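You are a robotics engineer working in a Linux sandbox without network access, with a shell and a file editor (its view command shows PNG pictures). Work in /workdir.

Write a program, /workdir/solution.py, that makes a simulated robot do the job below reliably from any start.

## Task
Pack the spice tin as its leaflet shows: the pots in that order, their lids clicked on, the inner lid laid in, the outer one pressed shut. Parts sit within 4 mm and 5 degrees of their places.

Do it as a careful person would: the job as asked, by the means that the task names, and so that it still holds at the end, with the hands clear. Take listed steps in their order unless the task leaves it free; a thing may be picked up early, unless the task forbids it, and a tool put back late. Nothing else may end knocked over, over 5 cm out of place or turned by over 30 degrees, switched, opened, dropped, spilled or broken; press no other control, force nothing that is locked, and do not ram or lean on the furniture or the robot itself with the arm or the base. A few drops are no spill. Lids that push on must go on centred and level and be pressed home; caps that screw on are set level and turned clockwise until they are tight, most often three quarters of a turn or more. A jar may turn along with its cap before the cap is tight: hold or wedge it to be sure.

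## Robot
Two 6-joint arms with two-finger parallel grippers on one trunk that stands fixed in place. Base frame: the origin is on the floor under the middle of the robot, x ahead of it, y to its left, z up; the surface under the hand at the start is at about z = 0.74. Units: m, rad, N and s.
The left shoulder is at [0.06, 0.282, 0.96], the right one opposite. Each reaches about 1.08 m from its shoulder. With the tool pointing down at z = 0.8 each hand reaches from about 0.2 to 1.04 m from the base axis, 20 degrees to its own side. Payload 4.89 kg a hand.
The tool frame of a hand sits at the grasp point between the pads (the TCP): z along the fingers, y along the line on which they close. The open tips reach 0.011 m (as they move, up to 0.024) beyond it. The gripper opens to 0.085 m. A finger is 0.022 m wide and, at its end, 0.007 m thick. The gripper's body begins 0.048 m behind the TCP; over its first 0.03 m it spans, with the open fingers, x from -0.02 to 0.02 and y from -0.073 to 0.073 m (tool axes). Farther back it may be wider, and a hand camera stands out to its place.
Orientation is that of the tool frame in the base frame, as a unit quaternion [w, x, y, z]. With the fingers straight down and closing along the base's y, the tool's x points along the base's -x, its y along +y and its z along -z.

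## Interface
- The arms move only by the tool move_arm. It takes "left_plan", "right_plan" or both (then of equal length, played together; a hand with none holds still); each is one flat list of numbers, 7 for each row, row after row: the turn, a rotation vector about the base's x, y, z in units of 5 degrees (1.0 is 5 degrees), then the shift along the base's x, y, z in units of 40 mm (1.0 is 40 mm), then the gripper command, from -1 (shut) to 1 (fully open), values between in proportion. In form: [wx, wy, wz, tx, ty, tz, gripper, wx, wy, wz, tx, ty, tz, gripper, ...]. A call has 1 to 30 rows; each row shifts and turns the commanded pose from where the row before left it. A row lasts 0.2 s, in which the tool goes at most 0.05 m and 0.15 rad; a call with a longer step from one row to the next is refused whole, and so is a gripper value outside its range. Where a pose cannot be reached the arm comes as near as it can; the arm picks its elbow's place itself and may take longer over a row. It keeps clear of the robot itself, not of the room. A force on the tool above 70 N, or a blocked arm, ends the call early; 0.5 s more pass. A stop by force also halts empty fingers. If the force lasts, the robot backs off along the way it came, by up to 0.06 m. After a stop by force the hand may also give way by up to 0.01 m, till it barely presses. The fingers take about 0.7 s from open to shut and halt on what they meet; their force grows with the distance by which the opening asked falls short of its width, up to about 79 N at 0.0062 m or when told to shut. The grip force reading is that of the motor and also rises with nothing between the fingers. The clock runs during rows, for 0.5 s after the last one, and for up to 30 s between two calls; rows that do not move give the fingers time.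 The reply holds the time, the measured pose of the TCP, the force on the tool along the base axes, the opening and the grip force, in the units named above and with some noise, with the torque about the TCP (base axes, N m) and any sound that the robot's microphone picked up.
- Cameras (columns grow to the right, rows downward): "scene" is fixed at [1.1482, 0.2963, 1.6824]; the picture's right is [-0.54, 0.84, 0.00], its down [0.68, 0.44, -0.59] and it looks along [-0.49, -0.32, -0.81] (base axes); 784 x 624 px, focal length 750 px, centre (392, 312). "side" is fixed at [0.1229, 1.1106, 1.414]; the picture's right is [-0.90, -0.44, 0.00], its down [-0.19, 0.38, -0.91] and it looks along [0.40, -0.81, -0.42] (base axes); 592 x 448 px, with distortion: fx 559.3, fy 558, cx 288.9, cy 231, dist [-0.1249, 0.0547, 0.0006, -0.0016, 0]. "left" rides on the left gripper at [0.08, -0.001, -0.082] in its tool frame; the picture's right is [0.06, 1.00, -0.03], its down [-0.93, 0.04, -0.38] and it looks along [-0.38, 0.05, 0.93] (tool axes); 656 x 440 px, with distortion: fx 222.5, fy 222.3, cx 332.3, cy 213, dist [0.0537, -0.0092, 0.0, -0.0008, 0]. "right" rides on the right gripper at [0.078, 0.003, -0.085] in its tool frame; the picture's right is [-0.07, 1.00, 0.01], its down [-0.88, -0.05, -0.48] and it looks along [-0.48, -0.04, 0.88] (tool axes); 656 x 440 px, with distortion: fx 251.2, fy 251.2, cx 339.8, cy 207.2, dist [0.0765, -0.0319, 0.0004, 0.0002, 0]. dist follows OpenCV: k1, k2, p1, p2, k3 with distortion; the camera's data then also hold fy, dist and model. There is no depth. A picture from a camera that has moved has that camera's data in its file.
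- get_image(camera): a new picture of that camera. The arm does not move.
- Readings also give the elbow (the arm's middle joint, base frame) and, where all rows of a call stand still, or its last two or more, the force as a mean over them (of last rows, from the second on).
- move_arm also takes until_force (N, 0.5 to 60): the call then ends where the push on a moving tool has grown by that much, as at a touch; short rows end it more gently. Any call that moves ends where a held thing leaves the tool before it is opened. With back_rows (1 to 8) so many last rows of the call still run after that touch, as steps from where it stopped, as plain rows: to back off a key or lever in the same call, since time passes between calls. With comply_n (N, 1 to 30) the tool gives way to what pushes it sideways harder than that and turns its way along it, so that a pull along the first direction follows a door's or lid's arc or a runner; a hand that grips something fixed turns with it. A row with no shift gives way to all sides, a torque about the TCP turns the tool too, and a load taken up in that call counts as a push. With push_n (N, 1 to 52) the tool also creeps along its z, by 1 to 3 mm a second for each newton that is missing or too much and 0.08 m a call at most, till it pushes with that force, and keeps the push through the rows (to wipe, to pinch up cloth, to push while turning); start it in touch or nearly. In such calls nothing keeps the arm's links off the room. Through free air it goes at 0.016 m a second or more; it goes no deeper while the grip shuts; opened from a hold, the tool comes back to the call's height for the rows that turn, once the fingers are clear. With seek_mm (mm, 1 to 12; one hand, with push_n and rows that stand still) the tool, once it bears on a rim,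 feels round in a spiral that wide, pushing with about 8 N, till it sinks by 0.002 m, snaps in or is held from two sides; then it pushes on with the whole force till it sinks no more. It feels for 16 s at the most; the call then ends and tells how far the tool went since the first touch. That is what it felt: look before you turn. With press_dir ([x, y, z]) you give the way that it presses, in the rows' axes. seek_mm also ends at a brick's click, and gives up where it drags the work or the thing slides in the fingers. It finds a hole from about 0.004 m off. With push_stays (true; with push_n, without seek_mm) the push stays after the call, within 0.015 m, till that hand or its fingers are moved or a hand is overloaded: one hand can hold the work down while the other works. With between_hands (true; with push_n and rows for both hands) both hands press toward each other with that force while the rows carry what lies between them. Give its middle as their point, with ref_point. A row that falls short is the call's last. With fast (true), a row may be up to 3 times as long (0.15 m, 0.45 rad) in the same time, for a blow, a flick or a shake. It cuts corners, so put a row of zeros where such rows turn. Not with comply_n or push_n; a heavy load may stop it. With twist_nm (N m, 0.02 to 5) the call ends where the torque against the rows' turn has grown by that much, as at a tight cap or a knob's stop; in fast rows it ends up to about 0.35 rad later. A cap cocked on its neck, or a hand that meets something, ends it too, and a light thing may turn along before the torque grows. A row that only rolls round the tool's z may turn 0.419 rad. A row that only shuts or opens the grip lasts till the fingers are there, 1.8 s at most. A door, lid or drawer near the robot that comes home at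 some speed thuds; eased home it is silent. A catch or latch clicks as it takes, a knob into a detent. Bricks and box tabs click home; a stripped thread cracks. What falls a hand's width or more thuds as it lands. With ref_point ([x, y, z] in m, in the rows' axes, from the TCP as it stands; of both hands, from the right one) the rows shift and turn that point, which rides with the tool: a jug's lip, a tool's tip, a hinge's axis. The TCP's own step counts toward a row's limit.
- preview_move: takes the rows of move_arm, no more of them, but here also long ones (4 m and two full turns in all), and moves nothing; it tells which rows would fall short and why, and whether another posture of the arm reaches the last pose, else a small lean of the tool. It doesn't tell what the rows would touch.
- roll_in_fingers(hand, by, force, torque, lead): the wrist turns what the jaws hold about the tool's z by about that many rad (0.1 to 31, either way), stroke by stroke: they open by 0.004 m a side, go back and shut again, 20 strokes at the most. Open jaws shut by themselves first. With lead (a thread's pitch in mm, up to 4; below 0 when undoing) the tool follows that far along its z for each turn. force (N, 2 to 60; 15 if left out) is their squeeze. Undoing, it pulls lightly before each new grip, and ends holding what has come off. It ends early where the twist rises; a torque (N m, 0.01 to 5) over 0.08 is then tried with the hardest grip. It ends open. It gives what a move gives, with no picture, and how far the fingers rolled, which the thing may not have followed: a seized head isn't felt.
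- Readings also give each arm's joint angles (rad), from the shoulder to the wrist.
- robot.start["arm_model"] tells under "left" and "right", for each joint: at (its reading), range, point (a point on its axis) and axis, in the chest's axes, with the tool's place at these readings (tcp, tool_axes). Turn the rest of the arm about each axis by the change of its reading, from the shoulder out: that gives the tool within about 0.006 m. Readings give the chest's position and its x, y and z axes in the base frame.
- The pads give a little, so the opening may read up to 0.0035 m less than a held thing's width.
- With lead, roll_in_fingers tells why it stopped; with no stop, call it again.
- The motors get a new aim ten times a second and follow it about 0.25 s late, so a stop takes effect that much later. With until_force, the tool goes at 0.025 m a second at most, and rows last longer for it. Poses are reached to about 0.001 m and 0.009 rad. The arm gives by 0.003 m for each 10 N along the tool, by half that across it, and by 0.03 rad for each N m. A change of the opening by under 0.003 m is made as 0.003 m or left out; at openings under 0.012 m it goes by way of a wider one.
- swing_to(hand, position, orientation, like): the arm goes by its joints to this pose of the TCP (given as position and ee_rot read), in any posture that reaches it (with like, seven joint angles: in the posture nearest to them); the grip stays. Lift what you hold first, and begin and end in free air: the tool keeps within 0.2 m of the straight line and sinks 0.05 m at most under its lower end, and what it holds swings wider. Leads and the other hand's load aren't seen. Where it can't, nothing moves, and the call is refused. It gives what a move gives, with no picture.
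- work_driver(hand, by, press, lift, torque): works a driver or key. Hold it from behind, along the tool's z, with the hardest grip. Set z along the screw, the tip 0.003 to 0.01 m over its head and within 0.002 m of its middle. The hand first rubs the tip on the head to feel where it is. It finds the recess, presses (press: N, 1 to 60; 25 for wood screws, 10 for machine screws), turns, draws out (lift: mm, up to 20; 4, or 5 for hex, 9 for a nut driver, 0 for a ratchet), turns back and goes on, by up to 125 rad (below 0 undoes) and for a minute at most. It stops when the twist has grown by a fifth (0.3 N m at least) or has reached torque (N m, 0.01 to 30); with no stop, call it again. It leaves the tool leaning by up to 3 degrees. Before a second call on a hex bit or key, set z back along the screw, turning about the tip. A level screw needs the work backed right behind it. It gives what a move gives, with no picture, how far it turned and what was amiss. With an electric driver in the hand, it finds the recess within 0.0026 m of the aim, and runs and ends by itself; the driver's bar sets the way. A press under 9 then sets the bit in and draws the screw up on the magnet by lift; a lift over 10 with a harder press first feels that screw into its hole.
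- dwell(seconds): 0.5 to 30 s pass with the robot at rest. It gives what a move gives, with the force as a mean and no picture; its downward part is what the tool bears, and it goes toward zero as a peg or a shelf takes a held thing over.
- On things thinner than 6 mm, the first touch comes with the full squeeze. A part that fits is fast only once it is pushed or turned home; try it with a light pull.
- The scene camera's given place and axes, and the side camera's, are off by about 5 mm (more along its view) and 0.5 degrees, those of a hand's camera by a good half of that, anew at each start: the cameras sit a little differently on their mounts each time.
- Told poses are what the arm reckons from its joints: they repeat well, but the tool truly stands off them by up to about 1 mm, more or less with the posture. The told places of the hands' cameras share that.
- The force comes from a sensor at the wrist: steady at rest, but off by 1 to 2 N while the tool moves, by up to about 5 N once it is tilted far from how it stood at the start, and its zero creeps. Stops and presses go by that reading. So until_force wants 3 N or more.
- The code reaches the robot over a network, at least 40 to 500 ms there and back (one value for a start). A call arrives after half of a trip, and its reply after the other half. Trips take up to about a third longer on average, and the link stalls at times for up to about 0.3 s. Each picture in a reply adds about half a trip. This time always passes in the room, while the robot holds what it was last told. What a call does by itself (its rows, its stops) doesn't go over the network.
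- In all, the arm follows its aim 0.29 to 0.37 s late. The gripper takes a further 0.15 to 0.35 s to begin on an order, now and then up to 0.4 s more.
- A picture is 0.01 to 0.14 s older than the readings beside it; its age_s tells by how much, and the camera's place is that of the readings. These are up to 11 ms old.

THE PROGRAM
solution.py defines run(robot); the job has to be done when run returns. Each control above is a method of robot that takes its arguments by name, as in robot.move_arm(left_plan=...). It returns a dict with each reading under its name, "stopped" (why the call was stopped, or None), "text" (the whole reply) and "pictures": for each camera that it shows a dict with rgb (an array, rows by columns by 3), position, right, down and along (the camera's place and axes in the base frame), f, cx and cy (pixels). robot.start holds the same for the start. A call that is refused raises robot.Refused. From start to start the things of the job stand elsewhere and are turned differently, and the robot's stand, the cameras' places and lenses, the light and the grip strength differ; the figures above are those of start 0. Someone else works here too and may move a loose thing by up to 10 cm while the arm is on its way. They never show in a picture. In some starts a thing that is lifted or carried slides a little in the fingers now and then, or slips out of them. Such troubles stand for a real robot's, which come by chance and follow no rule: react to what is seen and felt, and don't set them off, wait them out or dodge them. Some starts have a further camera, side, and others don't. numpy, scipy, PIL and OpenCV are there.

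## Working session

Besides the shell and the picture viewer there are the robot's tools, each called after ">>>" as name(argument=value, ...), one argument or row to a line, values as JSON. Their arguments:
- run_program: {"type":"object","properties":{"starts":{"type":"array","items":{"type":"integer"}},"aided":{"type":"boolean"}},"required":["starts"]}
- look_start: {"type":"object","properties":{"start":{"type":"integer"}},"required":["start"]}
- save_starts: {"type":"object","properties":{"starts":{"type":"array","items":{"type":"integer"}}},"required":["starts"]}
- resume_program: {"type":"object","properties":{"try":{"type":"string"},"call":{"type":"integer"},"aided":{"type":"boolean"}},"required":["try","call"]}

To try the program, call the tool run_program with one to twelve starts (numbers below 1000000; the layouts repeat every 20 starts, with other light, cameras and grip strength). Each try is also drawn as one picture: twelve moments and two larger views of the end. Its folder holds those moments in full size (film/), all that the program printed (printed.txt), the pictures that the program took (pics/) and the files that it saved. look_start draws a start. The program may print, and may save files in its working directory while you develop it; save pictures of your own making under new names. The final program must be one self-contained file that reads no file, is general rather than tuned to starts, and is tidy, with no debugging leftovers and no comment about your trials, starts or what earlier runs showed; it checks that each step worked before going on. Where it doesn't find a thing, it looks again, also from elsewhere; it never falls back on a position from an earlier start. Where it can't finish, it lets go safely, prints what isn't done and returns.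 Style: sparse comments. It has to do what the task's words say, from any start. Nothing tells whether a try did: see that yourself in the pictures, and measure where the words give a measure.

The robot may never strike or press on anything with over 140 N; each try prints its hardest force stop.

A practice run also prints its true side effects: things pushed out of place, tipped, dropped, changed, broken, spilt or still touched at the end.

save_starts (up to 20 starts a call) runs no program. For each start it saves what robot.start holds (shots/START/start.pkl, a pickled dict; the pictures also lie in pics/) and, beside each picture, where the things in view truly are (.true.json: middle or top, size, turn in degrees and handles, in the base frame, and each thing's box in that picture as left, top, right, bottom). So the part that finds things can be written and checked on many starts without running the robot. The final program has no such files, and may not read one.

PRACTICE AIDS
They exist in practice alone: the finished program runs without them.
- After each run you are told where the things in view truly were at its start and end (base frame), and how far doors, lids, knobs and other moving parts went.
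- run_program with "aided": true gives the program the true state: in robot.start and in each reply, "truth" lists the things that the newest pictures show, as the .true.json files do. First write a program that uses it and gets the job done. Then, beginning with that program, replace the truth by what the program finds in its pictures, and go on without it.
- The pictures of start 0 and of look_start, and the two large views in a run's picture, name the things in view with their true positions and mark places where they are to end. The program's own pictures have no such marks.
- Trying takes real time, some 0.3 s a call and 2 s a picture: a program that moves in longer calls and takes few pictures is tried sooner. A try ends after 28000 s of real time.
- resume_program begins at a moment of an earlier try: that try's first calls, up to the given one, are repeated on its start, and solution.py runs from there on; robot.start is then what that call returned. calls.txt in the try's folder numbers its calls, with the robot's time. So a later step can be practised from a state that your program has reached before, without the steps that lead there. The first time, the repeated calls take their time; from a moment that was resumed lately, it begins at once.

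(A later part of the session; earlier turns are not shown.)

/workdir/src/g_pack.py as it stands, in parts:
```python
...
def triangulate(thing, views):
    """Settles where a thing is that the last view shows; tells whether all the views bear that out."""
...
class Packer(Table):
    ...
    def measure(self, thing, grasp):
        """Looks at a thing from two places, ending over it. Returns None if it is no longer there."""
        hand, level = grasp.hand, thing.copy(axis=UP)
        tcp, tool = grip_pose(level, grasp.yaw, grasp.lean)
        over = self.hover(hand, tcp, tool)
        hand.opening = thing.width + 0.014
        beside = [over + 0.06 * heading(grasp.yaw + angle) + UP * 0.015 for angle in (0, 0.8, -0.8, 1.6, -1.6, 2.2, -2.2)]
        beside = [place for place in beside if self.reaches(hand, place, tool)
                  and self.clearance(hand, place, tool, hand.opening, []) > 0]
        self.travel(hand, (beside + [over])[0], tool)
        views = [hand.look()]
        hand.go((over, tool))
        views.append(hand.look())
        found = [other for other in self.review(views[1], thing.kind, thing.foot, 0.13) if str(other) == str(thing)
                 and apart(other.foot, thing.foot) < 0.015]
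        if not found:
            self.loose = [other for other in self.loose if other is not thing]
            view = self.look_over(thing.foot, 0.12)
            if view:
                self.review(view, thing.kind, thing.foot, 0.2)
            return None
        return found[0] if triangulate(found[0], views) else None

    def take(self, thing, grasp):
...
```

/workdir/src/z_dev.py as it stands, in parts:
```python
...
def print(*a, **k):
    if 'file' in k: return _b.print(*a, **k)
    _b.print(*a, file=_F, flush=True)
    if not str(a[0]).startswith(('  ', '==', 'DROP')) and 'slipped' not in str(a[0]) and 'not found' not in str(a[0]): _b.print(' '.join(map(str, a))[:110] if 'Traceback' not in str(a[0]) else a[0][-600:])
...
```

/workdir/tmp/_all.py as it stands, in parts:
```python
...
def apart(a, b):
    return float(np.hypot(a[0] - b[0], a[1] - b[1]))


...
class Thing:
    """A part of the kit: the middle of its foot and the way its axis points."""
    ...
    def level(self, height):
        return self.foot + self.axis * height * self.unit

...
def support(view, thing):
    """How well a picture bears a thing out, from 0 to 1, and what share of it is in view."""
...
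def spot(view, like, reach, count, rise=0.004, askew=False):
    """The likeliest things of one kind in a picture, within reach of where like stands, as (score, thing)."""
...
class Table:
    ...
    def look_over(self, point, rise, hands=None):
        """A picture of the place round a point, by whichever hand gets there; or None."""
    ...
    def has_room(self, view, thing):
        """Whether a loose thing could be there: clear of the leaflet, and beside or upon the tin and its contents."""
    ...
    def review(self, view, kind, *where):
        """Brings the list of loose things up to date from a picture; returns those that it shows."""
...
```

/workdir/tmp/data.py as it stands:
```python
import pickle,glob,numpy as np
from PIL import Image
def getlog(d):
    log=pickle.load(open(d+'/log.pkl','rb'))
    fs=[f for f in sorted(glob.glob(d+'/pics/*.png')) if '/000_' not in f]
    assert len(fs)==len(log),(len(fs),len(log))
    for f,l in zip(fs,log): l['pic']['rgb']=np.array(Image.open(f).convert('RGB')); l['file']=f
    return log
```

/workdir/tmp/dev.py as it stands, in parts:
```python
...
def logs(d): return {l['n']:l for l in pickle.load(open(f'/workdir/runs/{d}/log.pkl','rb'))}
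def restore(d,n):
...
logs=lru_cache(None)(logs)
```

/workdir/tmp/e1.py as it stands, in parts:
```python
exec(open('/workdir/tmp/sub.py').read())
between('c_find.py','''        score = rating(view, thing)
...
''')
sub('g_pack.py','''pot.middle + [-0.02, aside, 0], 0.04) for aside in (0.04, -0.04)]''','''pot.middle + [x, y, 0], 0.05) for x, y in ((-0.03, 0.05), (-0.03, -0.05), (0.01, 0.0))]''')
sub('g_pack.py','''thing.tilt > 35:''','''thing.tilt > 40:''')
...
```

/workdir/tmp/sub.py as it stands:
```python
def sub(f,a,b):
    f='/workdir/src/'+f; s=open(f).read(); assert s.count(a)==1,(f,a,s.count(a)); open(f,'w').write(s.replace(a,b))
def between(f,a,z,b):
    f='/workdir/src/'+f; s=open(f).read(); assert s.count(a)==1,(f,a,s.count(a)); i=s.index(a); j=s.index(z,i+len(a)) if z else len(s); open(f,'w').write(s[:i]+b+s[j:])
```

>>> run_program(
  starts=[0,1,2,5,7,8,9,11],
  aided=true,
)

```text
start 0: the program ran to its end; ended at 1470 s after 702 calls; force stops 0; side effects: none; picture: runs/019_start0/film.png
truly, at the start (base frame, m): round steel spice tin middle [0.737, 0.034, 0.783], turned 80.0 degrees; orange lentil pot middle [0.58, 0.061, 0.766], turned 93.0 degrees; red chilli pot middle [0.589, -0.101, 0.766], turned 93.0 degrees; brown cumin pot middle [0.729, -0.122, 0.766], turned 93.0 degrees; green cardamom pot middle [0.546, -0.046, 0.766], turned -140.0 degrees; black mustard pot middle [0.562, 0.144, 0.766], turned 76.0 degrees; yellow turmeric pot middle [0.809, 0.166, 0.766], turned -51.0 degrees; white salt pot middle [0.723, 0.195, 0.766], turned 137.0 degrees; clear inner lid middle [0.725, 0.325, 0.757], turned -1.0 degrees; clear pot lid middle [0.806, -0.118, 0.759], turned 1.0 degrees; clear pot lid middle [0.555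, 0.238, 0.759], turned 150.0 degrees; clear pot lid middle [0.607, -0.187, 0.759], turned 18.0 degrees; clear pot lid middle [0.553, 0.301, 0.759], turned -48.0 degrees; clear pot lid middle [0.578, -0.273, 0.759], turned 1.0 degrees; clear pot lid middle [0.544, 0.363, 0.759], turned -101.0 degrees; clear pot lid middle [0.611, -0.355, 0.759], turned -169.0 degrees
truly, at the end (base frame, m): round steel spice tin middle [0.737, 0.034, 0.783], turned 80.0 degrees; orange lentil pot middle [0.763, 0.076, 0.77], turned 176.0 degrees; red chilli pot middle [0.792, 0.032, 0.77], turned 110.0 degrees; brown cumin pot middle [0.763, -0.013, 0.77], turned 4.0 degrees; green cardamom pot middle [0.711, -0.013, 0.77], turned 130.0 degrees; black mustard pot middle [0.685, 0.035, 0.77], turned -78.0 degrees; yellow turmeric pot middle [0.711, 0.08, 0.77], turned -82.0 degrees; white salt pot middle [0.737, 0.032, 0.77], turned 138.0 degrees; clear inner lid middle [0.725, 0.325, 0.757], turned -1.0 degrees; clear pot lid middle [0.763, -0.013, 0.791], turned -76.0 degrees; clear pot lid middle [0.751, 0.07, 0.789], turned 127.0 degrees; clear pot lid middle [0.792, 0.032, 0.791], turned 21.0 degrees; clear pot lid middle [0.763, 0.154, 0.759], turned -1.0 degrees; clear pot lid middle [0.578, -0.273, 0.759], turned 1.0 degrees; clear pot lid middle [0.544, 0.363, 0.759], turned -101.0 degrees; clear pot lid middle [0.611, -0.355, 0.759], turned -169.0 degrees
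clicking the lid onto pot 3: the pot lid could not be taken
clicking the lid onto pot 3: the pot lid could not be taken
clicking the lid onto pot 3: the pot lid could not be taken
clicking the lid onto pot 3: the pot lid does not snap on
clicking the lid onto pot 3: the pot lid does not snap on
Not done: clicking the lid onto pot 3; clicking the lid onto pot 4; clicking the lid onto pot 5; clicking the 
cpu 65 calls 702 time 1470.2

start 1: the program ran to its end; ended at 1207 s after 616 calls; force stops 0; side effects: none; picture: runs/019_start1/film.png
truly, at the start (base frame, m): round steel spice tin middle [0.753, -0.006, 0.791], turned 92.0 degrees; red chilli pot middle [0.734, -0.16, 0.772], turned -177.0 degrees; yellow turmeric pot middle [0.579, 0.012, 0.772], turned -123.0 degrees; black mustard pot middle [0.591, 0.101, 0.772], turned -89.0 degrees; orange lentil pot middle [0.841, 0.152, 0.772], turned 153.0 degrees; brown cumin pot middle [0.713, 0.143, 0.772], turned 131.0 degrees; green cardamom pot middle [0.592, -0.166, 0.772], turned 155.0 degrees; white salt pot middle [0.576, -0.075, 0.772], turned -117.0 degrees; clear inner lid middle [0.735, 0.29, 0.762], turned -142.0 degrees; clear pot lid middle [0.844, -0.166, 0.764], turned -41.0 degrees; clear pot lid middle [0.601, 0.171, 0.764], turned 118.0 degrees; clear pot lid middle [0.592, -0.235, 0.764], turned -94.0 degrees; clear pot lid middle [0.579, 0.236, 0.764], turned 39.0 degrees; clear pot lid middle [0.615, -0.304, 0.764], turned 2.0 degrees; clear pot lid middle [0.561, 0.319, 0.764], turned -81.0 degrees; clear pot lid middle [0.62, -0.377, 0.764], turned 129.0 degrees
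truly, at the end (base frame, m): round steel spice tin middle [0.754, -0.006, 0.791], turned 92.0 degrees; red chilli pot middle [0.783, 0.045, 0.776], turned -163.0 degrees; yellow turmeric pot middle [0.812, -0.005, 0.776], turned -154.0 degrees; black mustard pot middle [0.783, -0.056, 0.776], turned -177.0 degrees; orange lentil pot middle [0.725, -0.056, 0.776], turned 47.0 degrees; brown cumin pot middle [0.695, -0.005, 0.776], turned -13.0 degrees; green cardamom pot middle [0.725, 0.045, 0.776], turned 16.0 degrees; white salt pot middle [0.754, -0.005, 0.776], turned -119.0 degrees; clear inner lid middle [0.754, -0.006, 0.819], turned -152.0 degrees; clear pot lid middle [0.783, -0.056, 0.799], turned -116.0 degrees; clear pot lid middle [0.812, -0.005, 0.799], turned 119.0 degrees; clear pot lid middle [0.695, -0.005, 0.799], turned 18.0 degrees; clear pot lid middle [0.783, 0.045, 0.799], turned 172.0 degrees; clear pot lid middle [0.725, -0.056, 0.799], turned -103.0 degrees; clear pot lid middle [0.725, 0.045, 0.799], turned 125.0 degrees; clear pot lid middle [0.754, -0.005, 0.799], turned 174.0 degrees
The tin is packed and shut.
cpu 47 calls 616 time 1206.9

start 2: the program ran to its end; ended at 897 s after 514 calls; force stops 0; side effects: none; picture: runs/019_start2/film.png
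truly, at the start (base frame, m): round steel spice tin middle [0.697, -0.14, 0.791], turned 89.0 degrees; yellow turmeric pot middle [0.524, -0.07, 0.773], turned 133.0 degrees; green cardamom pot middle [0.466, 0.027, 0.769], turned -102.0 degrees; black mustard pot middle [0.501, -0.239, 0.773], turned 86.0 degrees; red chilli pot middle [0.652, 0.024, 0.773], turned -142.0 degrees; brown cumin pot middle [0.741, 0.03, 0.773], turned 51.0 degrees; orange lentil pot middle [0.629, -0.281, 0.773], turned 9.0 degrees; white salt pot middle [0.447, -0.147, 0.763], turned 177.0 degrees; clear inner lid middle [0.695, 0.18, 0.764], turned 1.0 degrees; clear pot lid middle [0.737, -0.272, 0.766], turned 98.0 degrees; clear pot lid middle [0.542, 0.123, 0.766], turned -147.0 degrees; clear pot lid middle [0.523, -0.304, 0.766], turned 102.0 degrees; clear pot lid middle [0.547, 0.189, 0.766], turned -59.0 degrees; clear pot lid middle [0.506, -0.387, 0.766], turned -144.0 degrees; clear pot lid middle [0.525, 0.29, 0.766], turned 53.0 degrees; clear pot lid middle [0.49, -0.462, 0.766], turned 115.0 degrees
truly, at the end (base frame, m): round steel spice tin middle [0.698, -0.14, 0.791], turned 89.0 degrees; yellow turmeric pot middle [0.725, -0.093, 0.777], turned 165.0 degrees; green cardamom pot middle [0.751, -0.14, 0.777], turned -109.0 degrees; black mustard pot middle [0.724, -0.188, 0.777], turned 25.0 degrees; red chilli pot middle [0.67, -0.187, 0.777], turned 70.0 degrees; brown cumin pot middle [0.643, -0.14, 0.777], turned -163.0 degrees; orange lentil pot middle [0.67, -0.092, 0.777], turned 114.0 degrees; white salt pot middle [0.696, -0.14, 0.777], turned 178.0 degrees; clear inner lid middle [0.698, -0.14, 0.817], turned -24.0 degrees; clear pot lid middle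 [0.724, -0.188, 0.798], turned 84.0 degrees; clear pot lid middle [0.725, -0.093, 0.798], turned -87.0 degrees; clear pot lid middle [0.751, -0.14, 0.798], turned 118.0 degrees; clear pot lid middle [0.67, -0.092, 0.798], turned 62.0 degrees; clear pot lid middle [0.643, -0.14, 0.798], turned 50.0 degrees; clear pot lid middle [0.696, -0.14, 0.798], turned -67.0 degrees; clear pot lid middle [0.67, -0.187, 0.798], turned 42.0 degrees
packing pot 2: the fingers met something over the green pot
The tin is packed and shut.
cpu 40 calls 514 time 897.2

start 5: the program ran to its end; ended at 1822 s after 1024 calls; force stops 0; side effects: spice lid3 was dropped, not set down; picture: runs/019_start5/film.png
truly, at the start (base frame, m): round steel spice tin middle [0.681, -0.03, 0.779], turned 102.0 degrees; brown cumin pot middle [0.649, 0.116, 0.759], turned 59.0 degrees; yellow turmeric pot middle [0.517, -0.071, 0.759], turned -122.0 degrees; orange lentil pot middle [0.653, -0.188, 0.759], turned 41.0 degrees; red chilli pot middle [0.732, 0.107, 0.759], turned -28.0 degrees; black mustard pot middle [0.5, -0.143, 0.759], turned 148.0 degrees; green cardamom pot middle [0.544, 0.094, 0.759], turned 70.0 degrees; white salt pot middle [0.54, 0.014, 0.759], turned -168.0 degrees; clear inner lid middle [0.702, 0.252, 0.748], turned 100.0 degrees; clear pot lid middle [0.728, -0.178, 0.751], turned -172.0 degrees; clear pot lid middle [0.525, 0.172, 0.751], turned -2.0 degrees; clear pot lid middle [0.517, -0.212, 0.751], turned 67.0 degrees; clear pot lid middle [0.531, 0.255, 0.751], turned -93.0 degrees; clear pot lid middle [0.489, -0.322, 0.751], turned -177.0 degrees; clear pot lid middle [0.553, 0.324, 0.751], turned 87.0 degrees; clear pot lid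 middle [0.488, -0.396, 0.751], turned -72.0 degrees
truly, at the end (base frame, m): round steel spice tin middle [0.685, -0.02, 0.779], turned 98.0 degrees; brown cumin pot middle [0.718, 0.032, 0.763], turned 161.0 degrees; yellow turmeric pot middle [0.749, -0.022, 0.763], turned -170.0 degrees; orange lentil pot middle [0.713, -0.075, 0.763], turned -30.0 degrees; red chilli pot middle [0.652, -0.073, 0.763], turned -58.0 degrees; black mustard pot middle [0.623, -0.017, 0.763], turned -50.0 degrees; green cardamom pot middle [0.657, 0.035, 0.763], turned 97.0 degrees; white salt pot middle [0.686, -0.021, 0.763], turned 84.0 degrees; clear inner lid middle [0.703, 0.254, 0.748], turned 100.0 degrees; clear pot lid middle [0.713, -0.075, 0.787], turned 155.0 degrees; clear pot lid middle [0.749, -0.022, 0.787], turned -21.0 degrees; clear pot lid middle [0.657, 0.035, 0.787], turned -16.0 degrees; clear pot lid middle [0.685, 0.135, 0.751], turned 43.0 degrees; clear pot lid middle [0.623, -0.017, 0.787], turned 105.0 degrees; clear pot lid middle [0.718, 0.032, 0.787], turned 53.0 degrees; clear pot lid middle [0.652, -0.073, 0.787], turned -120.0 degrees
clicking the lid onto pot 2: the fingers missed the pot lid
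clicking the lid onto pot 4: the pot lid does not snap on
clicking the lid onto pot 4: the pot lid does not snap on
Not done: clicking the lid onto pot 7; laying the inner lid in; pressing the outer lid shut
cpu 112 calls 1024 time 1822.0

start 7: the program ran to its end; ended at 932 s after 557 calls; force stops 0; side effects: none; picture: runs/019_start7/film.png
truly, at the start (base frame, m): round steel spice tin middle [0.696, -0.123, 0.791], turned 69.0 degrees; brown cumin pot middle [0.512, -0.043, 0.772], turned 135.0 degrees; yellow turmeric pot middle [0.772, 0.023, 0.772], turned 61.0 degrees; green cardamom pot middle [0.665, 0.064, 0.772], turned 142.0 degrees; red chilli pot middle [0.549, 0.032, 0.772], turned 25.0 degrees; orange lentil pot middle [0.507, -0.124, 0.772], turned -104.0 degrees; black mustard pot middle [0.52, -0.198, 0.772], turned 50.0 degrees; white salt pot middle [0.628, -0.251, 0.772], turned -153.0 degrees; clear inner lid middle [0.741, 0.195, 0.762], turned 115.0 degrees; clear pot lid middle [0.727, -0.291, 0.764], turned -52.0 degrees; clear pot lid middle [0.542, 0.116, 0.764], turned -49.0 degrees; clear pot lid middle [0.475, -0.286, 0.764], turned -159.0 degrees; clear pot lid middle [0.573, 0.212, 0.764], turned -141.0 degrees; clear pot lid middle [0.501, -0.373, 0.764], turned 164.0 degrees; clear pot lid middle [0.591, 0.289, 0.764], turned 0.0 degrees; clear pot lid middle [0.456, -0.473, 0.764], turned 90.0 degrees
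truly, at the end (base frame, m): round steel spice tin middle [0.697, -0.123, 0.791], turned 69.0 degrees; brown cumin pot middle [0.726, -0.072, 0.776], turned 152.0 degrees; yellow turmeric pot middle [0.756, -0.122, 0.776], turned 31.0 degrees; green cardamom pot middle [0.726, -0.174, 0.776], turned 51.0 degrees; red chilli pot middle [0.668, -0.173, 0.776], turned -126.0 degrees; orange lentil pot middle [0.638, -0.123, 0.776], turned -119.0 degrees; black mustard pot middle [0.667, -0.072, 0.776], turned 111.0 degrees; white salt pot middle [0.696, -0.123, 0.776], turned -168.0 degrees; clear inner lid middle [0.741, 0.195, 0.762], turned 115.0 degrees; clear pot lid middle [0.726, -0.174, 0.799], turned -96.0 degrees; clear pot lid middle [0.756, -0.122, 0.799], turned -67.0 degrees; clear pot lid middle [0.64, -0.124, 0.802], turned -1.0 degrees; clear pot lid middle [0.726, -0.072, 0.799], turned -19.0 degrees; clear pot lid middle [0.561, -0.152, 0.764], turned -175.0 degrees; clear pot lid middle [0.667, -0.072, 0.799], turned 158.0 degrees; clear pot lid middle [0.456, -0.473, 0.764], turned 90.0 degrees
clicking the lid onto pot 5: the pot lid does not snap on
clicking the lid onto pot 5: the pot lid does not snap on
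clicking the lid onto pot 5: the pot lid does not snap on
clicking the lid onto pot 5: the pot lid does not snap on
Not done: clicking the lid onto pot 5; clicking the lid onto pot 6; clicking the lid onto pot 7; laying the in
cpu 39 calls 557 time 931.7

start 8: the program ran to its end; ended at 838 s after 549 calls; force stops 0; side effects: none; picture: runs/019_start8/film.png
truly, at the start (base frame, m): round steel spice tin middle [0.848, -0.082, 0.779], turned 102.0 degrees; orange lentil pot middle [0.804, 0.067, 0.761], turned -159.0 degrees; black mustard pot middle [0.641, -0.079, 0.761], turned 120.0 degrees; red chilli pot middle [0.675, 0.078, 0.761], turned 1.0 degrees; brown cumin pot middle [0.894, 0.086, 0.761], turned 13.0 degrees; yellow turmeric pot middle [0.66, 0.003, 0.761], turned -160.0 degrees; green cardamom pot middle [0.642, -0.152, 0.761], turned -18.0 degrees; white salt pot middle [0.76, -0.243, 0.761], turned 168.0 degrees; clear inner lid middle [0.881, 0.26, 0.752], turned 9.0 degrees; clear pot lid middle [0.859, -0.245, 0.754], turned 58.0 degrees; clear pot lid middle [0.69, 0.157, 0.754], turned -65.0 degrees; clear pot lid middle [0.622, -0.265, 0.754], turned 72.0 degrees; clear pot lid middle [0.702, 0.223, 0.754], turned -93.0 degrees; clear pot lid middle [0.608, -0.342, 0.754], turned -117.0 degrees; clear pot lid middle [0.693, 0.305, 0.754], turned 72.0 degrees; clear pot lid middle [0.601, -0.429, 0.754], turned -5.0 degrees
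truly, at the end (base frame, m): round steel spice tin middle [0.848, -0.082, 0.779], turned 102.0 degrees; orange lentil pot middle [0.877, -0.033, 0.765], turned -173.0 degrees; black mustard pot middle [0.904, -0.082, 0.765], turned 76.0 degrees; red chilli pot middle [0.875, -0.131, 0.765], turned -89.0 degrees; brown cumin pot middle [0.876, -0.034, 0.799], turned -64.0 degrees; yellow turmeric pot middle [0.792, -0.083, 0.765], turned 48.0 degrees; green cardamom pot middle [0.822, -0.033, 0.765], turned 87.0 degrees; white salt pot middle [0.76, -0.243, 0.761], turned 168.0 degrees; clear inner lid middle [0.881, 0.26, 0.752], turned 9.0 degrees; clear pot lid middle [0.859, -0.245, 0.754], turned 58.0 degrees; clear pot lid middle [0.69, 0.157, 0.754], turned -65.0 degrees; clear pot lid middle [0.622, -0.265, 0.754], turned 72.0 degrees; clear pot lid middle [0.702, 0.223, 0.754], turned -93.0 degrees; clear pot lid middle [0.608, -0.342, 0.754], turned -117.0 degrees; clear pot lid middle [0.693, 0.305, 0.754], turned 72.0 degrees; clear pot lid middle [0.601, -0.429, 0.754], turned -5.0 degrees
packing pot 6: the brown pot could not be taken
packing pot 6: the brown pot could not be taken
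packing pot 6: the brown pot could not be taken
packing pot 6: the brown pot could not be taken
packing pot 6: the brown pot could not be taken
Not done: packing pot 6; packing pot 7; clicking the lid onto pot 1; clicking the lid onto pot 2; clicking the
cpu 143 calls 549 time 838.2

start 9: the program ran to its end; ended at 2958 s after 1388 calls; force stops 0; side effects: spice lid2 was dropped, not set down; picture: runs/019_start9/film.png
truly, at the start (base frame, m): round steel spice tin middle [0.677, 0.048, 0.79], turned 110.0 degrees; orange lentil pot middle [0.645, 0.207, 0.771], turned -105.0 degrees; yellow turmeric pot middle [0.527, -0.031, 0.771], turned -61.0 degrees; green cardamom pot middle [0.731, 0.191, 0.771], turned -45.0 degrees; black mustard pot middle [0.655, -0.103, 0.771], turned 176.0 degrees; red chilli pot middle [0.495, 0.05, 0.771], turned 74.0 degrees; brown cumin pot middle [0.519, -0.102, 0.771], turned -54.0 degrees; white salt pot middle [0.489, 0.138, 0.771], turned -27.0 degrees; clear inner lid middle [0.664, 0.338, 0.761], turned -54.0 degrees; clear pot lid middle [0.766, -0.093, 0.764], turned 18.0 degrees; clear pot lid middle [0.472, 0.222, 0.764], turned 156.0 degrees; clear pot lid middle [0.555, -0.168, 0.764], turned -150.0 degrees; clear pot lid middle [0.458, 0.309, 0.764], turned -155.0 degrees; clear pot lid middle [0.57, -0.269, 0.764], turned 27.0 degrees; clear pot lid middle [0.477, 0.402, 0.764], turned -43.0 degrees; clear pot lid middle [0.562, -0.342, 0.764], turned 174.0 degrees
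truly, at the end (base frame, m): round steel spice tin middle [0.676, 0.046, 0.79], turned 110.0 degrees; orange lentil pot middle [0.705, 0.099, 0.775], turned -15.0 degrees; yellow turmeric pot middle [0.737, 0.047, 0.775], turned -102.0 degrees; green cardamom pot middle [0.705, -0.006, 0.775], turned -143.0 degrees; black mustard pot middle [0.645, -0.007, 0.775], turned 13.0 degrees; red chilli pot middle [0.614, 0.046, 0.775], turned -81.0 degrees; brown cumin pot middle [0.646, 0.099, 0.775], turned 51.0 degrees; white salt pot middle [0.675, 0.046, 0.786], turned -16.0 degrees; clear inner lid middle [0.664, 0.338, 0.761], turned -54.0 degrees; clear pot lid middle [0.705, -0.006, 0.799], turned -17.0 degrees; clear pot lid middle [0.737, 0.047, 0.799], turned 172.0 degrees; clear pot lid middle [0.649, -0.096, 0.766], turned 119.0 degrees; clear pot lid middle [0.705, 0.099, 0.799], turned -95.0 degrees; clear pot lid middle [0.614, 0.046, 0.799], turned -154.0 degrees; clear pot lid middle [0.646, 0.099, 0.799], turned 145.0 degrees; clear pot lid middle [0.645, -0.007, 0.799], turned 10.0 degrees
packing pot 7: the white pot could not be taken
packing pot 7: the white pot could not be taken
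packing pot 7: the white pot could not be taken
Not done: clicking the lid onto pot 7; laying the inner lid in; pressing the outer lid shut
cpu 558 calls 1388 time 2957.4

start 11: the program ran to its end; ended at 1254 s after 618 calls; force stops 0; side effects: none; picture: runs/019_start11/film.png
truly, at the start (base frame, m): round steel spice tin middle [0.776, 0.015, 0.782], turned 79.0 degrees; black mustard pot middle [0.626, 0.048, 0.765], turned 39.0 degrees; brown cumin pot middle [0.747, 0.147, 0.765], turned 69.0 degrees; yellow turmeric pot middle [0.616, -0.032, 0.765], turned 55.0 degrees; red chilli pot middle [0.632, -0.107, 0.765], turned -6.0 degrees; green cardamom pot middle [0.621, 0.12, 0.765], turned 93.0 degrees; orange lentil pot middle [0.885, 0.181, 0.765], turned -47.0 degrees; white salt pot middle [0.76, -0.155, 0.765], turned 158.0 degrees; clear inner lid middle [0.797, 0.296, 0.755], turned -8.0 degrees; clear pot lid middle [0.846, -0.156, 0.758], turned -88.0 degrees; clear pot lid middle [0.604, 0.207, 0.758], turned 152.0 degrees; clear pot lid middle [0.62, -0.208, 0.758], turned 104.0 degrees; clear pot lid middle [0.594, 0.29, 0.758], turned 118.0 degrees; clear pot lid middle [0.634, -0.279, 0.758], turned -163.0 degrees; clear pot lid middle [0.622, 0.367, 0.758], turned 125.0 degrees; clear pot lid middle [0.654, -0.372, 0.758], turned 176.0 degrees
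truly, at the end (base frame, m): round steel spice tin middle [0.75, -0.021, 0.782], turned 79.0 degrees; black mustard pot middle [0.776, 0.026, 0.768], turned 143.0 degrees; brown cumin pot middle [0.803, -0.021, 0.768], turned 83.0 degrees; yellow turmeric pot middle [0.777, -0.067, 0.768], turned 25.0 degrees; red chilli pot middle [0.725, -0.066, 0.768], turned -137.0 degrees; green cardamom pot middle [0.698, -0.018, 0.768], turned -77.0 degrees; orange lentil pot middle [0.724, 0.027, 0.768], turned 75.0 degrees; white salt pot middle [0.751, -0.02, 0.768], turned 96.0 degrees; clear inner lid middle [0.797, 0.296, 0.755], turned -8.0 degrees; clear pot lid middle [0.777, -0.067, 0.789], turned -162.0 degrees; clear pot lid middle [0.776, 0.026, 0.789], turned -41.0 degrees; clear pot lid middle [0.803, -0.021, 0.789], turned 104.0 degrees; clear pot lid middle [0.724, 0.027, 0.789], turned -138.0 degrees; clear pot lid middle [0.69, -0.054, 0.779], turned -60.0 degrees; clear pot lid middle [0.725, -0.066, 0.789], turned -109.0 degrees; clear pot lid middle [0.698, -0.018, 0.789], turned -66.0 degrees
finding the kit: the mat was not where the camera saw it
clicking the lid onto pot 6: the fingers met something over the pot lid
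clicking the lid onto pot 7: the fingers met something over the pot lid
clicking the lid onto pot 7: there is no way to bring the pot lid to its place
clicking the lid onto pot 7: there is no way to bring the pot lid to its place
clicking the lid onto pot 7: there is no way to bring the pot lid to its place
clicking the lid onto pot 7: there is no way to bring the pot lid to its place
clicking the lid onto pot 7: there is no way to bring the pot lid to its place
Not done: clicking the lid onto pot 7; laying the inner lid in; pressing the outer lid shut
cpu 210 calls 618 time 1254.2
```

```bash
cd /workdir && grep -c ^DROP runs/019*/dev.txt | tr '\n' ' '; for s in 0 7 8; do echo "--- $s"; n=$(grep -n '^==' runs/019_start$s/dev.txt | tail -2 | head -1 | cut -d: -f1); tail -n +$n runs/019_start$s/dev.txt | grep -v '^  load\|^  tin\|lower' | head -14 | cut -c1-150; done
```

```text
runs/019_start0/dev.txt:3 runs/019_start1/dev.txt:6 runs/019_start11/dev.txt:3 runs/019_start2/dev.txt:3 runs/019_start5/dev.txt:6 runs/019_start7/dev.txt:3 runs/019_start8/dev.txt:1 runs/019_start9/dev.txt:5 --- 0
== clicking the lid onto pot 3 call 329 t 653.2
  measure 334 pot lid left lean 0 yaw 0 [554.7 237.  748.8] err[-0.3 -1.  -0.4] tilt 0/0
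  took gap-w 0.1 F 78.9 dz 0.6
DROP 344 pot lid at [805.4  68.9]
  after drop [('clear pot lid', [0.758, 0.075, 0.791], 149)]
clicking the lid onto pot 3: the pot lid slipped out of the fingers
  SEARCH pot lid 346 348 pot lid [757.8  74.1 790.9] 
  measure 356 pot lid right lean 0 yaw 45 None None
  measure 364 pot lid right lean 0 yaw 45 None None
  measure 372 pot lid right lean 0 yaw 45 None None
  measure 380 pot lid right lean 0 yaw 45 None None
  measure 388 pot lid right lean 0 yaw 45 None None
  measure 396 pot lid right lean 0 yaw 45 None None
  measure 404 pot lid right lean 0 yaw 45 None None
--- 7
== clicking the lid onto pot 5 call 367 t 604.9
  measure 371 pot lid right lean 0 yaw 0 [ 475.5 -287.1  753.1] err[ 0.5 -1.1 -0.1] tilt 0/0
  took gap-w -0.2 F 62.6 dz 0.2
DROP 381 pot lid at [ 634.3 -102.7]
  after drop [('clear pot lid', [0.622, -0.123, 0.814], 67)]
clicking the lid onto pot 5: the pot lid slipped out of the fingers
clicking the lid onto pot 5: the pot lid was not found
  measure 445 pot lid right lean 0 yaw -15 [ 501.2 -373.8  753.9] err[ 0.2 -0.8  0.7] tilt 0/0
  took gap-w -0.2 F 63.1 dz 0.2
clicking the lid onto pot 5: the pot lid does not snap on
  SETDOWN 468 pot lid [ 560.8 -153.   753.5]
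  measure 474 pot lid right lean 0 yaw 15 [ 560.9 -153.4  753.5] err[-0.1 -0.4  0.3] tilt 0/0
  took gap-w -0.2 F 62.9 dz 0.1
clicking the lid onto pot 5: the pot lid does not snap on
--- 8
== packing pot 6 call 152 t 274.8
  measure 157 brown pot right lean 20 yaw 15 [893.8  86.2 743.7] err[-0.2  0.2  0.1] tilt 0/0
  took gap-w -0.5 F 78.6 dz -0.0
DROP 167 brown pot at [837.7 -72.7]
  after drop []
packing pot 6: the brown pot slipped out of the fingers
  FALLEN 171 1 None
  FALLEN 173 1 None
  FALLEN 175 1 err[-1.3 -0.6  2.9] tilt 15/15
  SEARCH brown pot 169 175 brown pot [871.4 -37.8 785.1] err[-1.3 -0.6  2.9] tilt 15/15
  measure 181 brown pot right lean 20 yaw 45 None None
  FALLEN 183 1 None
  SEARCH brown pot 181 185 brown pot [873.  -37.7 782.7] err[-0.2 -0.2  0.5] tilt 15/15
  measure 191 brown pot right lean 20 yaw 60 None None
```

```bash
cd /workdir && grep -h "after drop" runs/01[6789]*/dev.txt | grep "pot lid" | sed 's/.*\], \([0-9]*\))\]$/\1/' | tr '\n' ' '; echo; for s in 5 9 11; do echo "--- $s"; grep 'DROP\|after drop\|^[a-z]\|SEARCH' runs/019_start$s/dev.txt | cut -c1-130 | awk '{k=$1 $2 $3; c[k]++; if (c[k]<5 || $1=="DROP" || $1=="after") print}' | tail -16; done; cat > tmp/t8.py <<'E'
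exec(open('/workdir/tmp/dev.py').read())
d='019_start8'
vs=[]
for n in (177,179,181,187,189):
    P,h,v,T=restore(d,n); vs.append(v)
    t=[t for t in P.loose if t.spice=='brown']
    if t: pot=t[0]
    print(n,[(x['centre'],x['tilt']) for x in T if 'brown' in x['name']],support(v,pot),[(round(s,2),c.foot*1e3,round(c.tilt),P.has_room(v,c)) for s,c in spot(v,pot,0.13,10) if apart(c.foot,pot.foot)<0.03])
d='019_start7'
for n in list(logs(d))[-12:]:
    P,h,v,T=restore(d,n)
    if not h.held: print(n,[(x['centre'],x['tilt']) for x in T if 'pot lid' in x['name'] and x['tilt']>3],[(round(s,2),c.foot*1e3) for s,c in spot(v,Thing('pot lid knob',P.tin.level(42),P.unit),0.1,10) if apart(c.foot,(0.64,-0.124))<0.02])
E
python tmp/t8.py
```

```text
0 0 0 0 0 0 0 0 0 0 0 0 0 149 0 18 0 0 11 0 149 0 0 0 0 77 5 0 0 149 149 0 0 0 67 0 0 0 
--- 5
clicking the lid onto pot 2: the fingers missed the pot lid
DROP 371 pot lid at [743.9 -25.4]
  after drop [('clear pot lid', [0.707, -0.004, 0.794], 0), ('clear pot lid', [0.51, -0.219, 0.751], 0)]
clicking the lid onto pot 2: the pot lid slipped out of the fingers
DROP 436 pot lid at [708.3  27. ]
  after drop [('clear pot lid', [0.669, 0.132, 0.753], 149)]
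clicking the lid onto pot 3: the pot lid slipped out of the fingers
  SEARCH pot lid 438 462 pot lid [669.4 132.1 752. ] err[ 0.4  0.1 10.3] tilt 0/149
DROP 515 pot lid at [596.4 -48.2]
  after drop [('clear pot lid', [0.572, -0.094, 0.751], 0), ('clear pot lid', [0.669, 0.132, 0.753], 149)]
clicking the lid onto pot 4: the pot lid slipped out of the fingers
  SEARCH pot lid 517 519 pot lid [572.7 -94.4 740.1] err[ 0.7 -0.4  0.4] tilt 0/0
DROP 663 pot lid at [576.  -97.4]
  after drop [('clear pot lid', [0.685, 0.135, 0.751], 180), ('clear pot lid', [0.568, -0.122, 0.751], 0)]
  SEARCH pot lid 665 667 pot lid [ 568.3 -121.8  740.9] err[0.3 0.2 1.2] tilt 0/0
cpu 112 calls 1024 time 1822.0
--- 9
packing pot 7: the white pot could not be taken
packing pot 7: the white pot was not found
DROP 740 pot lid at [725.4 -10.7]
  after drop [('clear pot lid', [0.477, 0.401, 0.764], 0)]
clicking the lid onto pot 1: the pot lid slipped out of the fingers
DROP 843 pot lid at [702.8   4.2]
  after drop [('clear pot lid', [0.648, -0.096, 0.766], 149), ('clear pot lid', [0.478, 0.401, 0.764], 0)]
clicking the lid onto pot 2: the pot lid slipped out of the fingers
  SEARCH pot lid 845 876 pot lid [477.4 401.2 752.9] err[-0.6  0.2 -0.2] tilt 0/0
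DROP 952 pot lid at [618.6 158.5]
  after drop [('clear pot lid', [0.648, -0.096, 0.766], 149), ('clear pot lid', [0.591, 0.206, 0.764], 0)]
clicking the lid onto pot 4: the pot lid slipped out of the fingers
  SEARCH pot lid 954 956 pot lid [591.6 206.1 752.7] err[ 0.6  0.1 -0.4] tilt 0/0
clicking the lid onto pot 7: the pot lid was not found
  SEARCH pot lid 1164 1174 pot lid [651.  -97.9 770.3] err[ 2.  -1.9 15.2] tilt 0/149
cpu 558 calls 1388 time 2957.4
--- 11
finding the kit: the mat was not where the camera saw it
DROP 310 pot lid at [783.6  54.5]
  after drop [('clear pot lid', [0.752, 0.097, 0.758], 0)]
clicking the lid onto pot 3: the pot lid slipped out of the fingers
  SEARCH pot lid 312 314 pot lid [752.1  95.8 750.4] err[ 0.1 -1.2  2.2] tilt 0/0
DROP 388 pot lid at [681.1 -20.5]
  after drop [('clear pot lid', [0.69, -0.055, 0.808], 77)]
clicking the lid onto pot 5: the pot lid slipped out of the fingers
clicking the lid onto pot 5: the pot lid was not found
DROP 491 pot lid at [740.1 -78.2]
  after drop [('clear pot lid', [0.691, -0.055, 0.792], 94), ('clear pot lid', [0.74, -0.05, 0.797], 5)]
clicking the lid onto pot 6: the pot lid slipped out of the fingers
  SEARCH pot lid 581 586 pot lid [699.2 -49.6 789.2] 
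  SEARCH pot lid 594 598 pot lid [699.3 -49.7 789.7] 
cpu 210 calls 618 time 1254.2
177 [([0.876, -0.034, 0.799], 15)] (0.2887117391548893, np.float64(1.0)) [(np.float64(0.37), array([877.88, -31.76, 784.6 ]), 4, True)]
179 [([0.876, -0.034, 0.799], 15)] (0.12207481537050249, np.float64(1.0)) [(np.float64(0.29), array([872.45, -32.78, 769.55]), 17, True)]
181 [([0.876, -0.034, 0.799], 15)] (0.5636050625211777, np.float64(1.0)) [(np.float64(0.47), array([878.46, -30.96, 784.17]), 3, True)]
187 [([0.876, -0.034, 0.799], 15)] (0.540465693112775, np.float64(1.0)) [(np.float64(0.39), array([878.19, -31.39, 783.78]), 4, True), (np.float64(0.07), array([864.19, -43.39, 782.98]), 0, True)]
189 [([0.876, -0.034, 0.799], 15)] (0.48984280784792117, np.float64(1.0)) []
499 [([0.625, -0.123, 0.813], 59)] []
501 [([0.625, -0.123, 0.813], 59)] [(np.float64(-0.33), array([ 638.33, -121.95,  799.84]))]
503 [([0.625, -0.123, 0.813], 59)] [(-0.37, array([ 641.13, -125.19,  799.59]))]
528 [([0.635, -0.123, 0.805], 23)] []
530 [([0.635, -0.123, 0.805], 23)] [(0.83, array([ 634.22, -124.03,  799.45]))]
532 [([0.635, -0.123, 0.805], 23)] [(0.45, array([ 629.92, -125.9 ,  799.64])), (-0.38, array([ 647.16, -116.61,  799.65]))]
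```

```bash
cd /workdir && for f in runs/0*/dev.txt runs/0*/printed.txt; do awk -v f=$f '/^==/{st=$0} /left the tool/{print f, st, "|", substr($0,1,70)}' $f; done; ls -d runs/0* | sed 's/runs\///' | awk -F_ '{c[$1]=c[$1] " " substr($2,6)} END{for(k in c) print k c[k]}' | sort | tail -14
```

```text
runs/014_start10/dev.txt == packing pot 7 call 176 t 352.2 |   !! 187 None stopped in row 4 (left hand): the held thing left the to
runs/014_start10/dev.txt == clicking the lid onto pot 4 call 286 t 547.3 |   !! 297 thud stopped in row 11 (left hand): the held thing left the t
runs/014_start10/dev.txt == pressing the outer lid shut call 420 t 798.8 |   !! 460 None stopped in row 4 (right hand): the held thing left the t
runs/015_start13/dev.txt == clicking the lid onto pot 3 call 263 t 487.4 |   !! 274 None stopped in row 9 (left hand): the held thing left the to
runs/017_start2/dev.txt == laying the inner lid in call 494 t 887.0 |   !! 507 None stopped in row 7 (left hand): the held thing left the to
runs/018_start0/dev.txt == packing pot 7 call 366 t 760.5 |   !! 384 None stopped in row 17 (left hand): the held thing left the t
runs/019_start2/dev.txt == packing pot 5 call 159 t 286.6 |   !! 177 None stopped in row 10 (right hand): the held thing left the 
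runs/010_start2/printed.txt == packing pot 3 call 83 t 163.8 |   !! 94 None stopped in row 5 (right hand): the held thing left the to
runs/010_start2/printed.txt == packing pot 3 call 83 t 163.8 | packing pot 3: the right hand stopped in row 5 (right hand): the held 
006 0
007 0
008 0
009 10 13 2 3 5 6
010 0 2
011 0 10 2 3 5 8
012 0
013 0
014 1 10 11 2 4 6 7 9
015 12 13 14 15 16 17 18 19 29 4
016 0 1 2 3 5 6 7 8
017 0 1 2 3 5 7 8
018 0 1 2 3 5 6 7 8
019 0 1 11 2 5 7 8 9
```

```bash
cd /workdir && cat > tmp/e.py <<'E'
exec(open('/workdir/tmp/sub.py').read())
sub('g_pack.py','''        if not found:
            self.loose = [other for other in self.loose if other is not thing]
            view = self.look_over(thing.foot, 0.12)
            if view:
                self.review(view, thing.kind, thing.foot, 0.2)
            return None
        return found[0] if triangulate(found[0], views) else None
''','''        if found:
            return found[0] if triangulate(found[0], views) else None
        if thing.tilt > 8 and thing in self.loose and triangulate(thing, views):
            return thing
        self.loose = [other for other in self.loose if other is not thing]
        view = self.look_over(thing.foot, 0.12)
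        if view:
            self.review(view, thing.kind, thing.foot, 0.2)
        return None
''')
E
python tmp/e.py; cat > tmp/t8.py <<'E'
exec(open('/workdir/tmp/dev.py').read())
d='019_start8'
for a,b in((179,181),(189,191)):
    P,h,v,T=restore(d,a); v2=restore(d,b)[2]
    pot=[t for t in P.loose if t.spice=='brown'][0]
    print(triangulate(pot,[v,v2]),pot.middle*1e3,pot.tilt)
E
python tmp/t8.py; sed -i "s/^_DROP = .*/_DROP = {}/" src/z_dev.py; awk 'length>120{print FILENAME": "FNR": "$0}' src/[a-y]_*.py; python -m pyflakes --version; python -m pycodestyle --version
```

```text
True [875.69 -34.35 799.35] 15.160183955899072
True [876.14 -33.93 798.67] 14.979468768554957
src/b_fit.py: 54:     offset = steps[best] + (steps[1] - steps[0]) * np.clip((after - before) / (2 * (2 * peak - before - after) + 1e-9), -1, 1)
src/c_find.py: 99:         score += 0.2 * (np.hypot(redness, yellowness) < 0.22 and lightness > np.percentile(tone(around)[:, 0], 70) + 0.12)
src/c_stray.py: 38:     return np.prod(edges, 1) ** (1 / 6) - 0.6 * np.maximum(arcs[:, 4:], 0).mean(1) - 0.4 * cues[:, 5:, 2:-2, 2].mean((1, 2))
src/c_stray.py: 46:         return np.mean([wall_match(*seen, like.unit, middles, axes) for seen in zip(views, cues)], 0) - ~allowed(middles)
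src/d_leaflet.py: 37:         border = np.array([(share - 0.5, 0) for share in run] + [(u, 0.5 * share) for u in (-0.5, 0.5) for share in run])
src/f_table.py: 32:                     self.edges[hand] + 0.055 - hand.outward * posture.forearm[1], hand.outward * (tcp - other)[1] - 0.03,
src/f_table.py: 216:             return np.min(gaps + [self.leaflet.distance(middles) - 0.01, 0.035 - abs(middles[:, 2] - self.mat - 0.04)], 0) > 0
src/f_table.py: 253:             costs[row] = [np.linalg.norm(spice_tone(view, pot) - self.tones[spice]) - 0.1 * (spice in there) for spice in spices]
src/g_pack.py: 37:         fit([guess], views, np.array([6, 4, 3, 2, 1, 1]) * MM, rise=0.008, lean=0.01 if str(thing) == "pot lid" else 0.2)
src/g_pack.py: 124:         beside = [over + 0.06 * heading(grasp.yaw + angle) + UP * 0.015 for angle in (0, 0.8, -0.8, 1.6, -1.6, 2.2, -2.2)]
src/g_pack.py: 463:             self.packed[index] = Thing("capped pot", at_height(hand.load().foot, pot.foot[2]), self.unit, spice=pot.spice)
src/g_pack.py: 486:             if seen is not lid and apart(seen.foot, seat) < 4 * MM and seen.foot[2] - seat[2] < 4 * MM and seen.tilt < 4:
src/g_pack.py: 510:                 if all(str(lost) != str(thing) or apart(thing.foot, self.tin.foot) > self.tin.radius for thing in self.loose):
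python3.13: No module named pyflakes
python3.13: No module named pycodestyle
```

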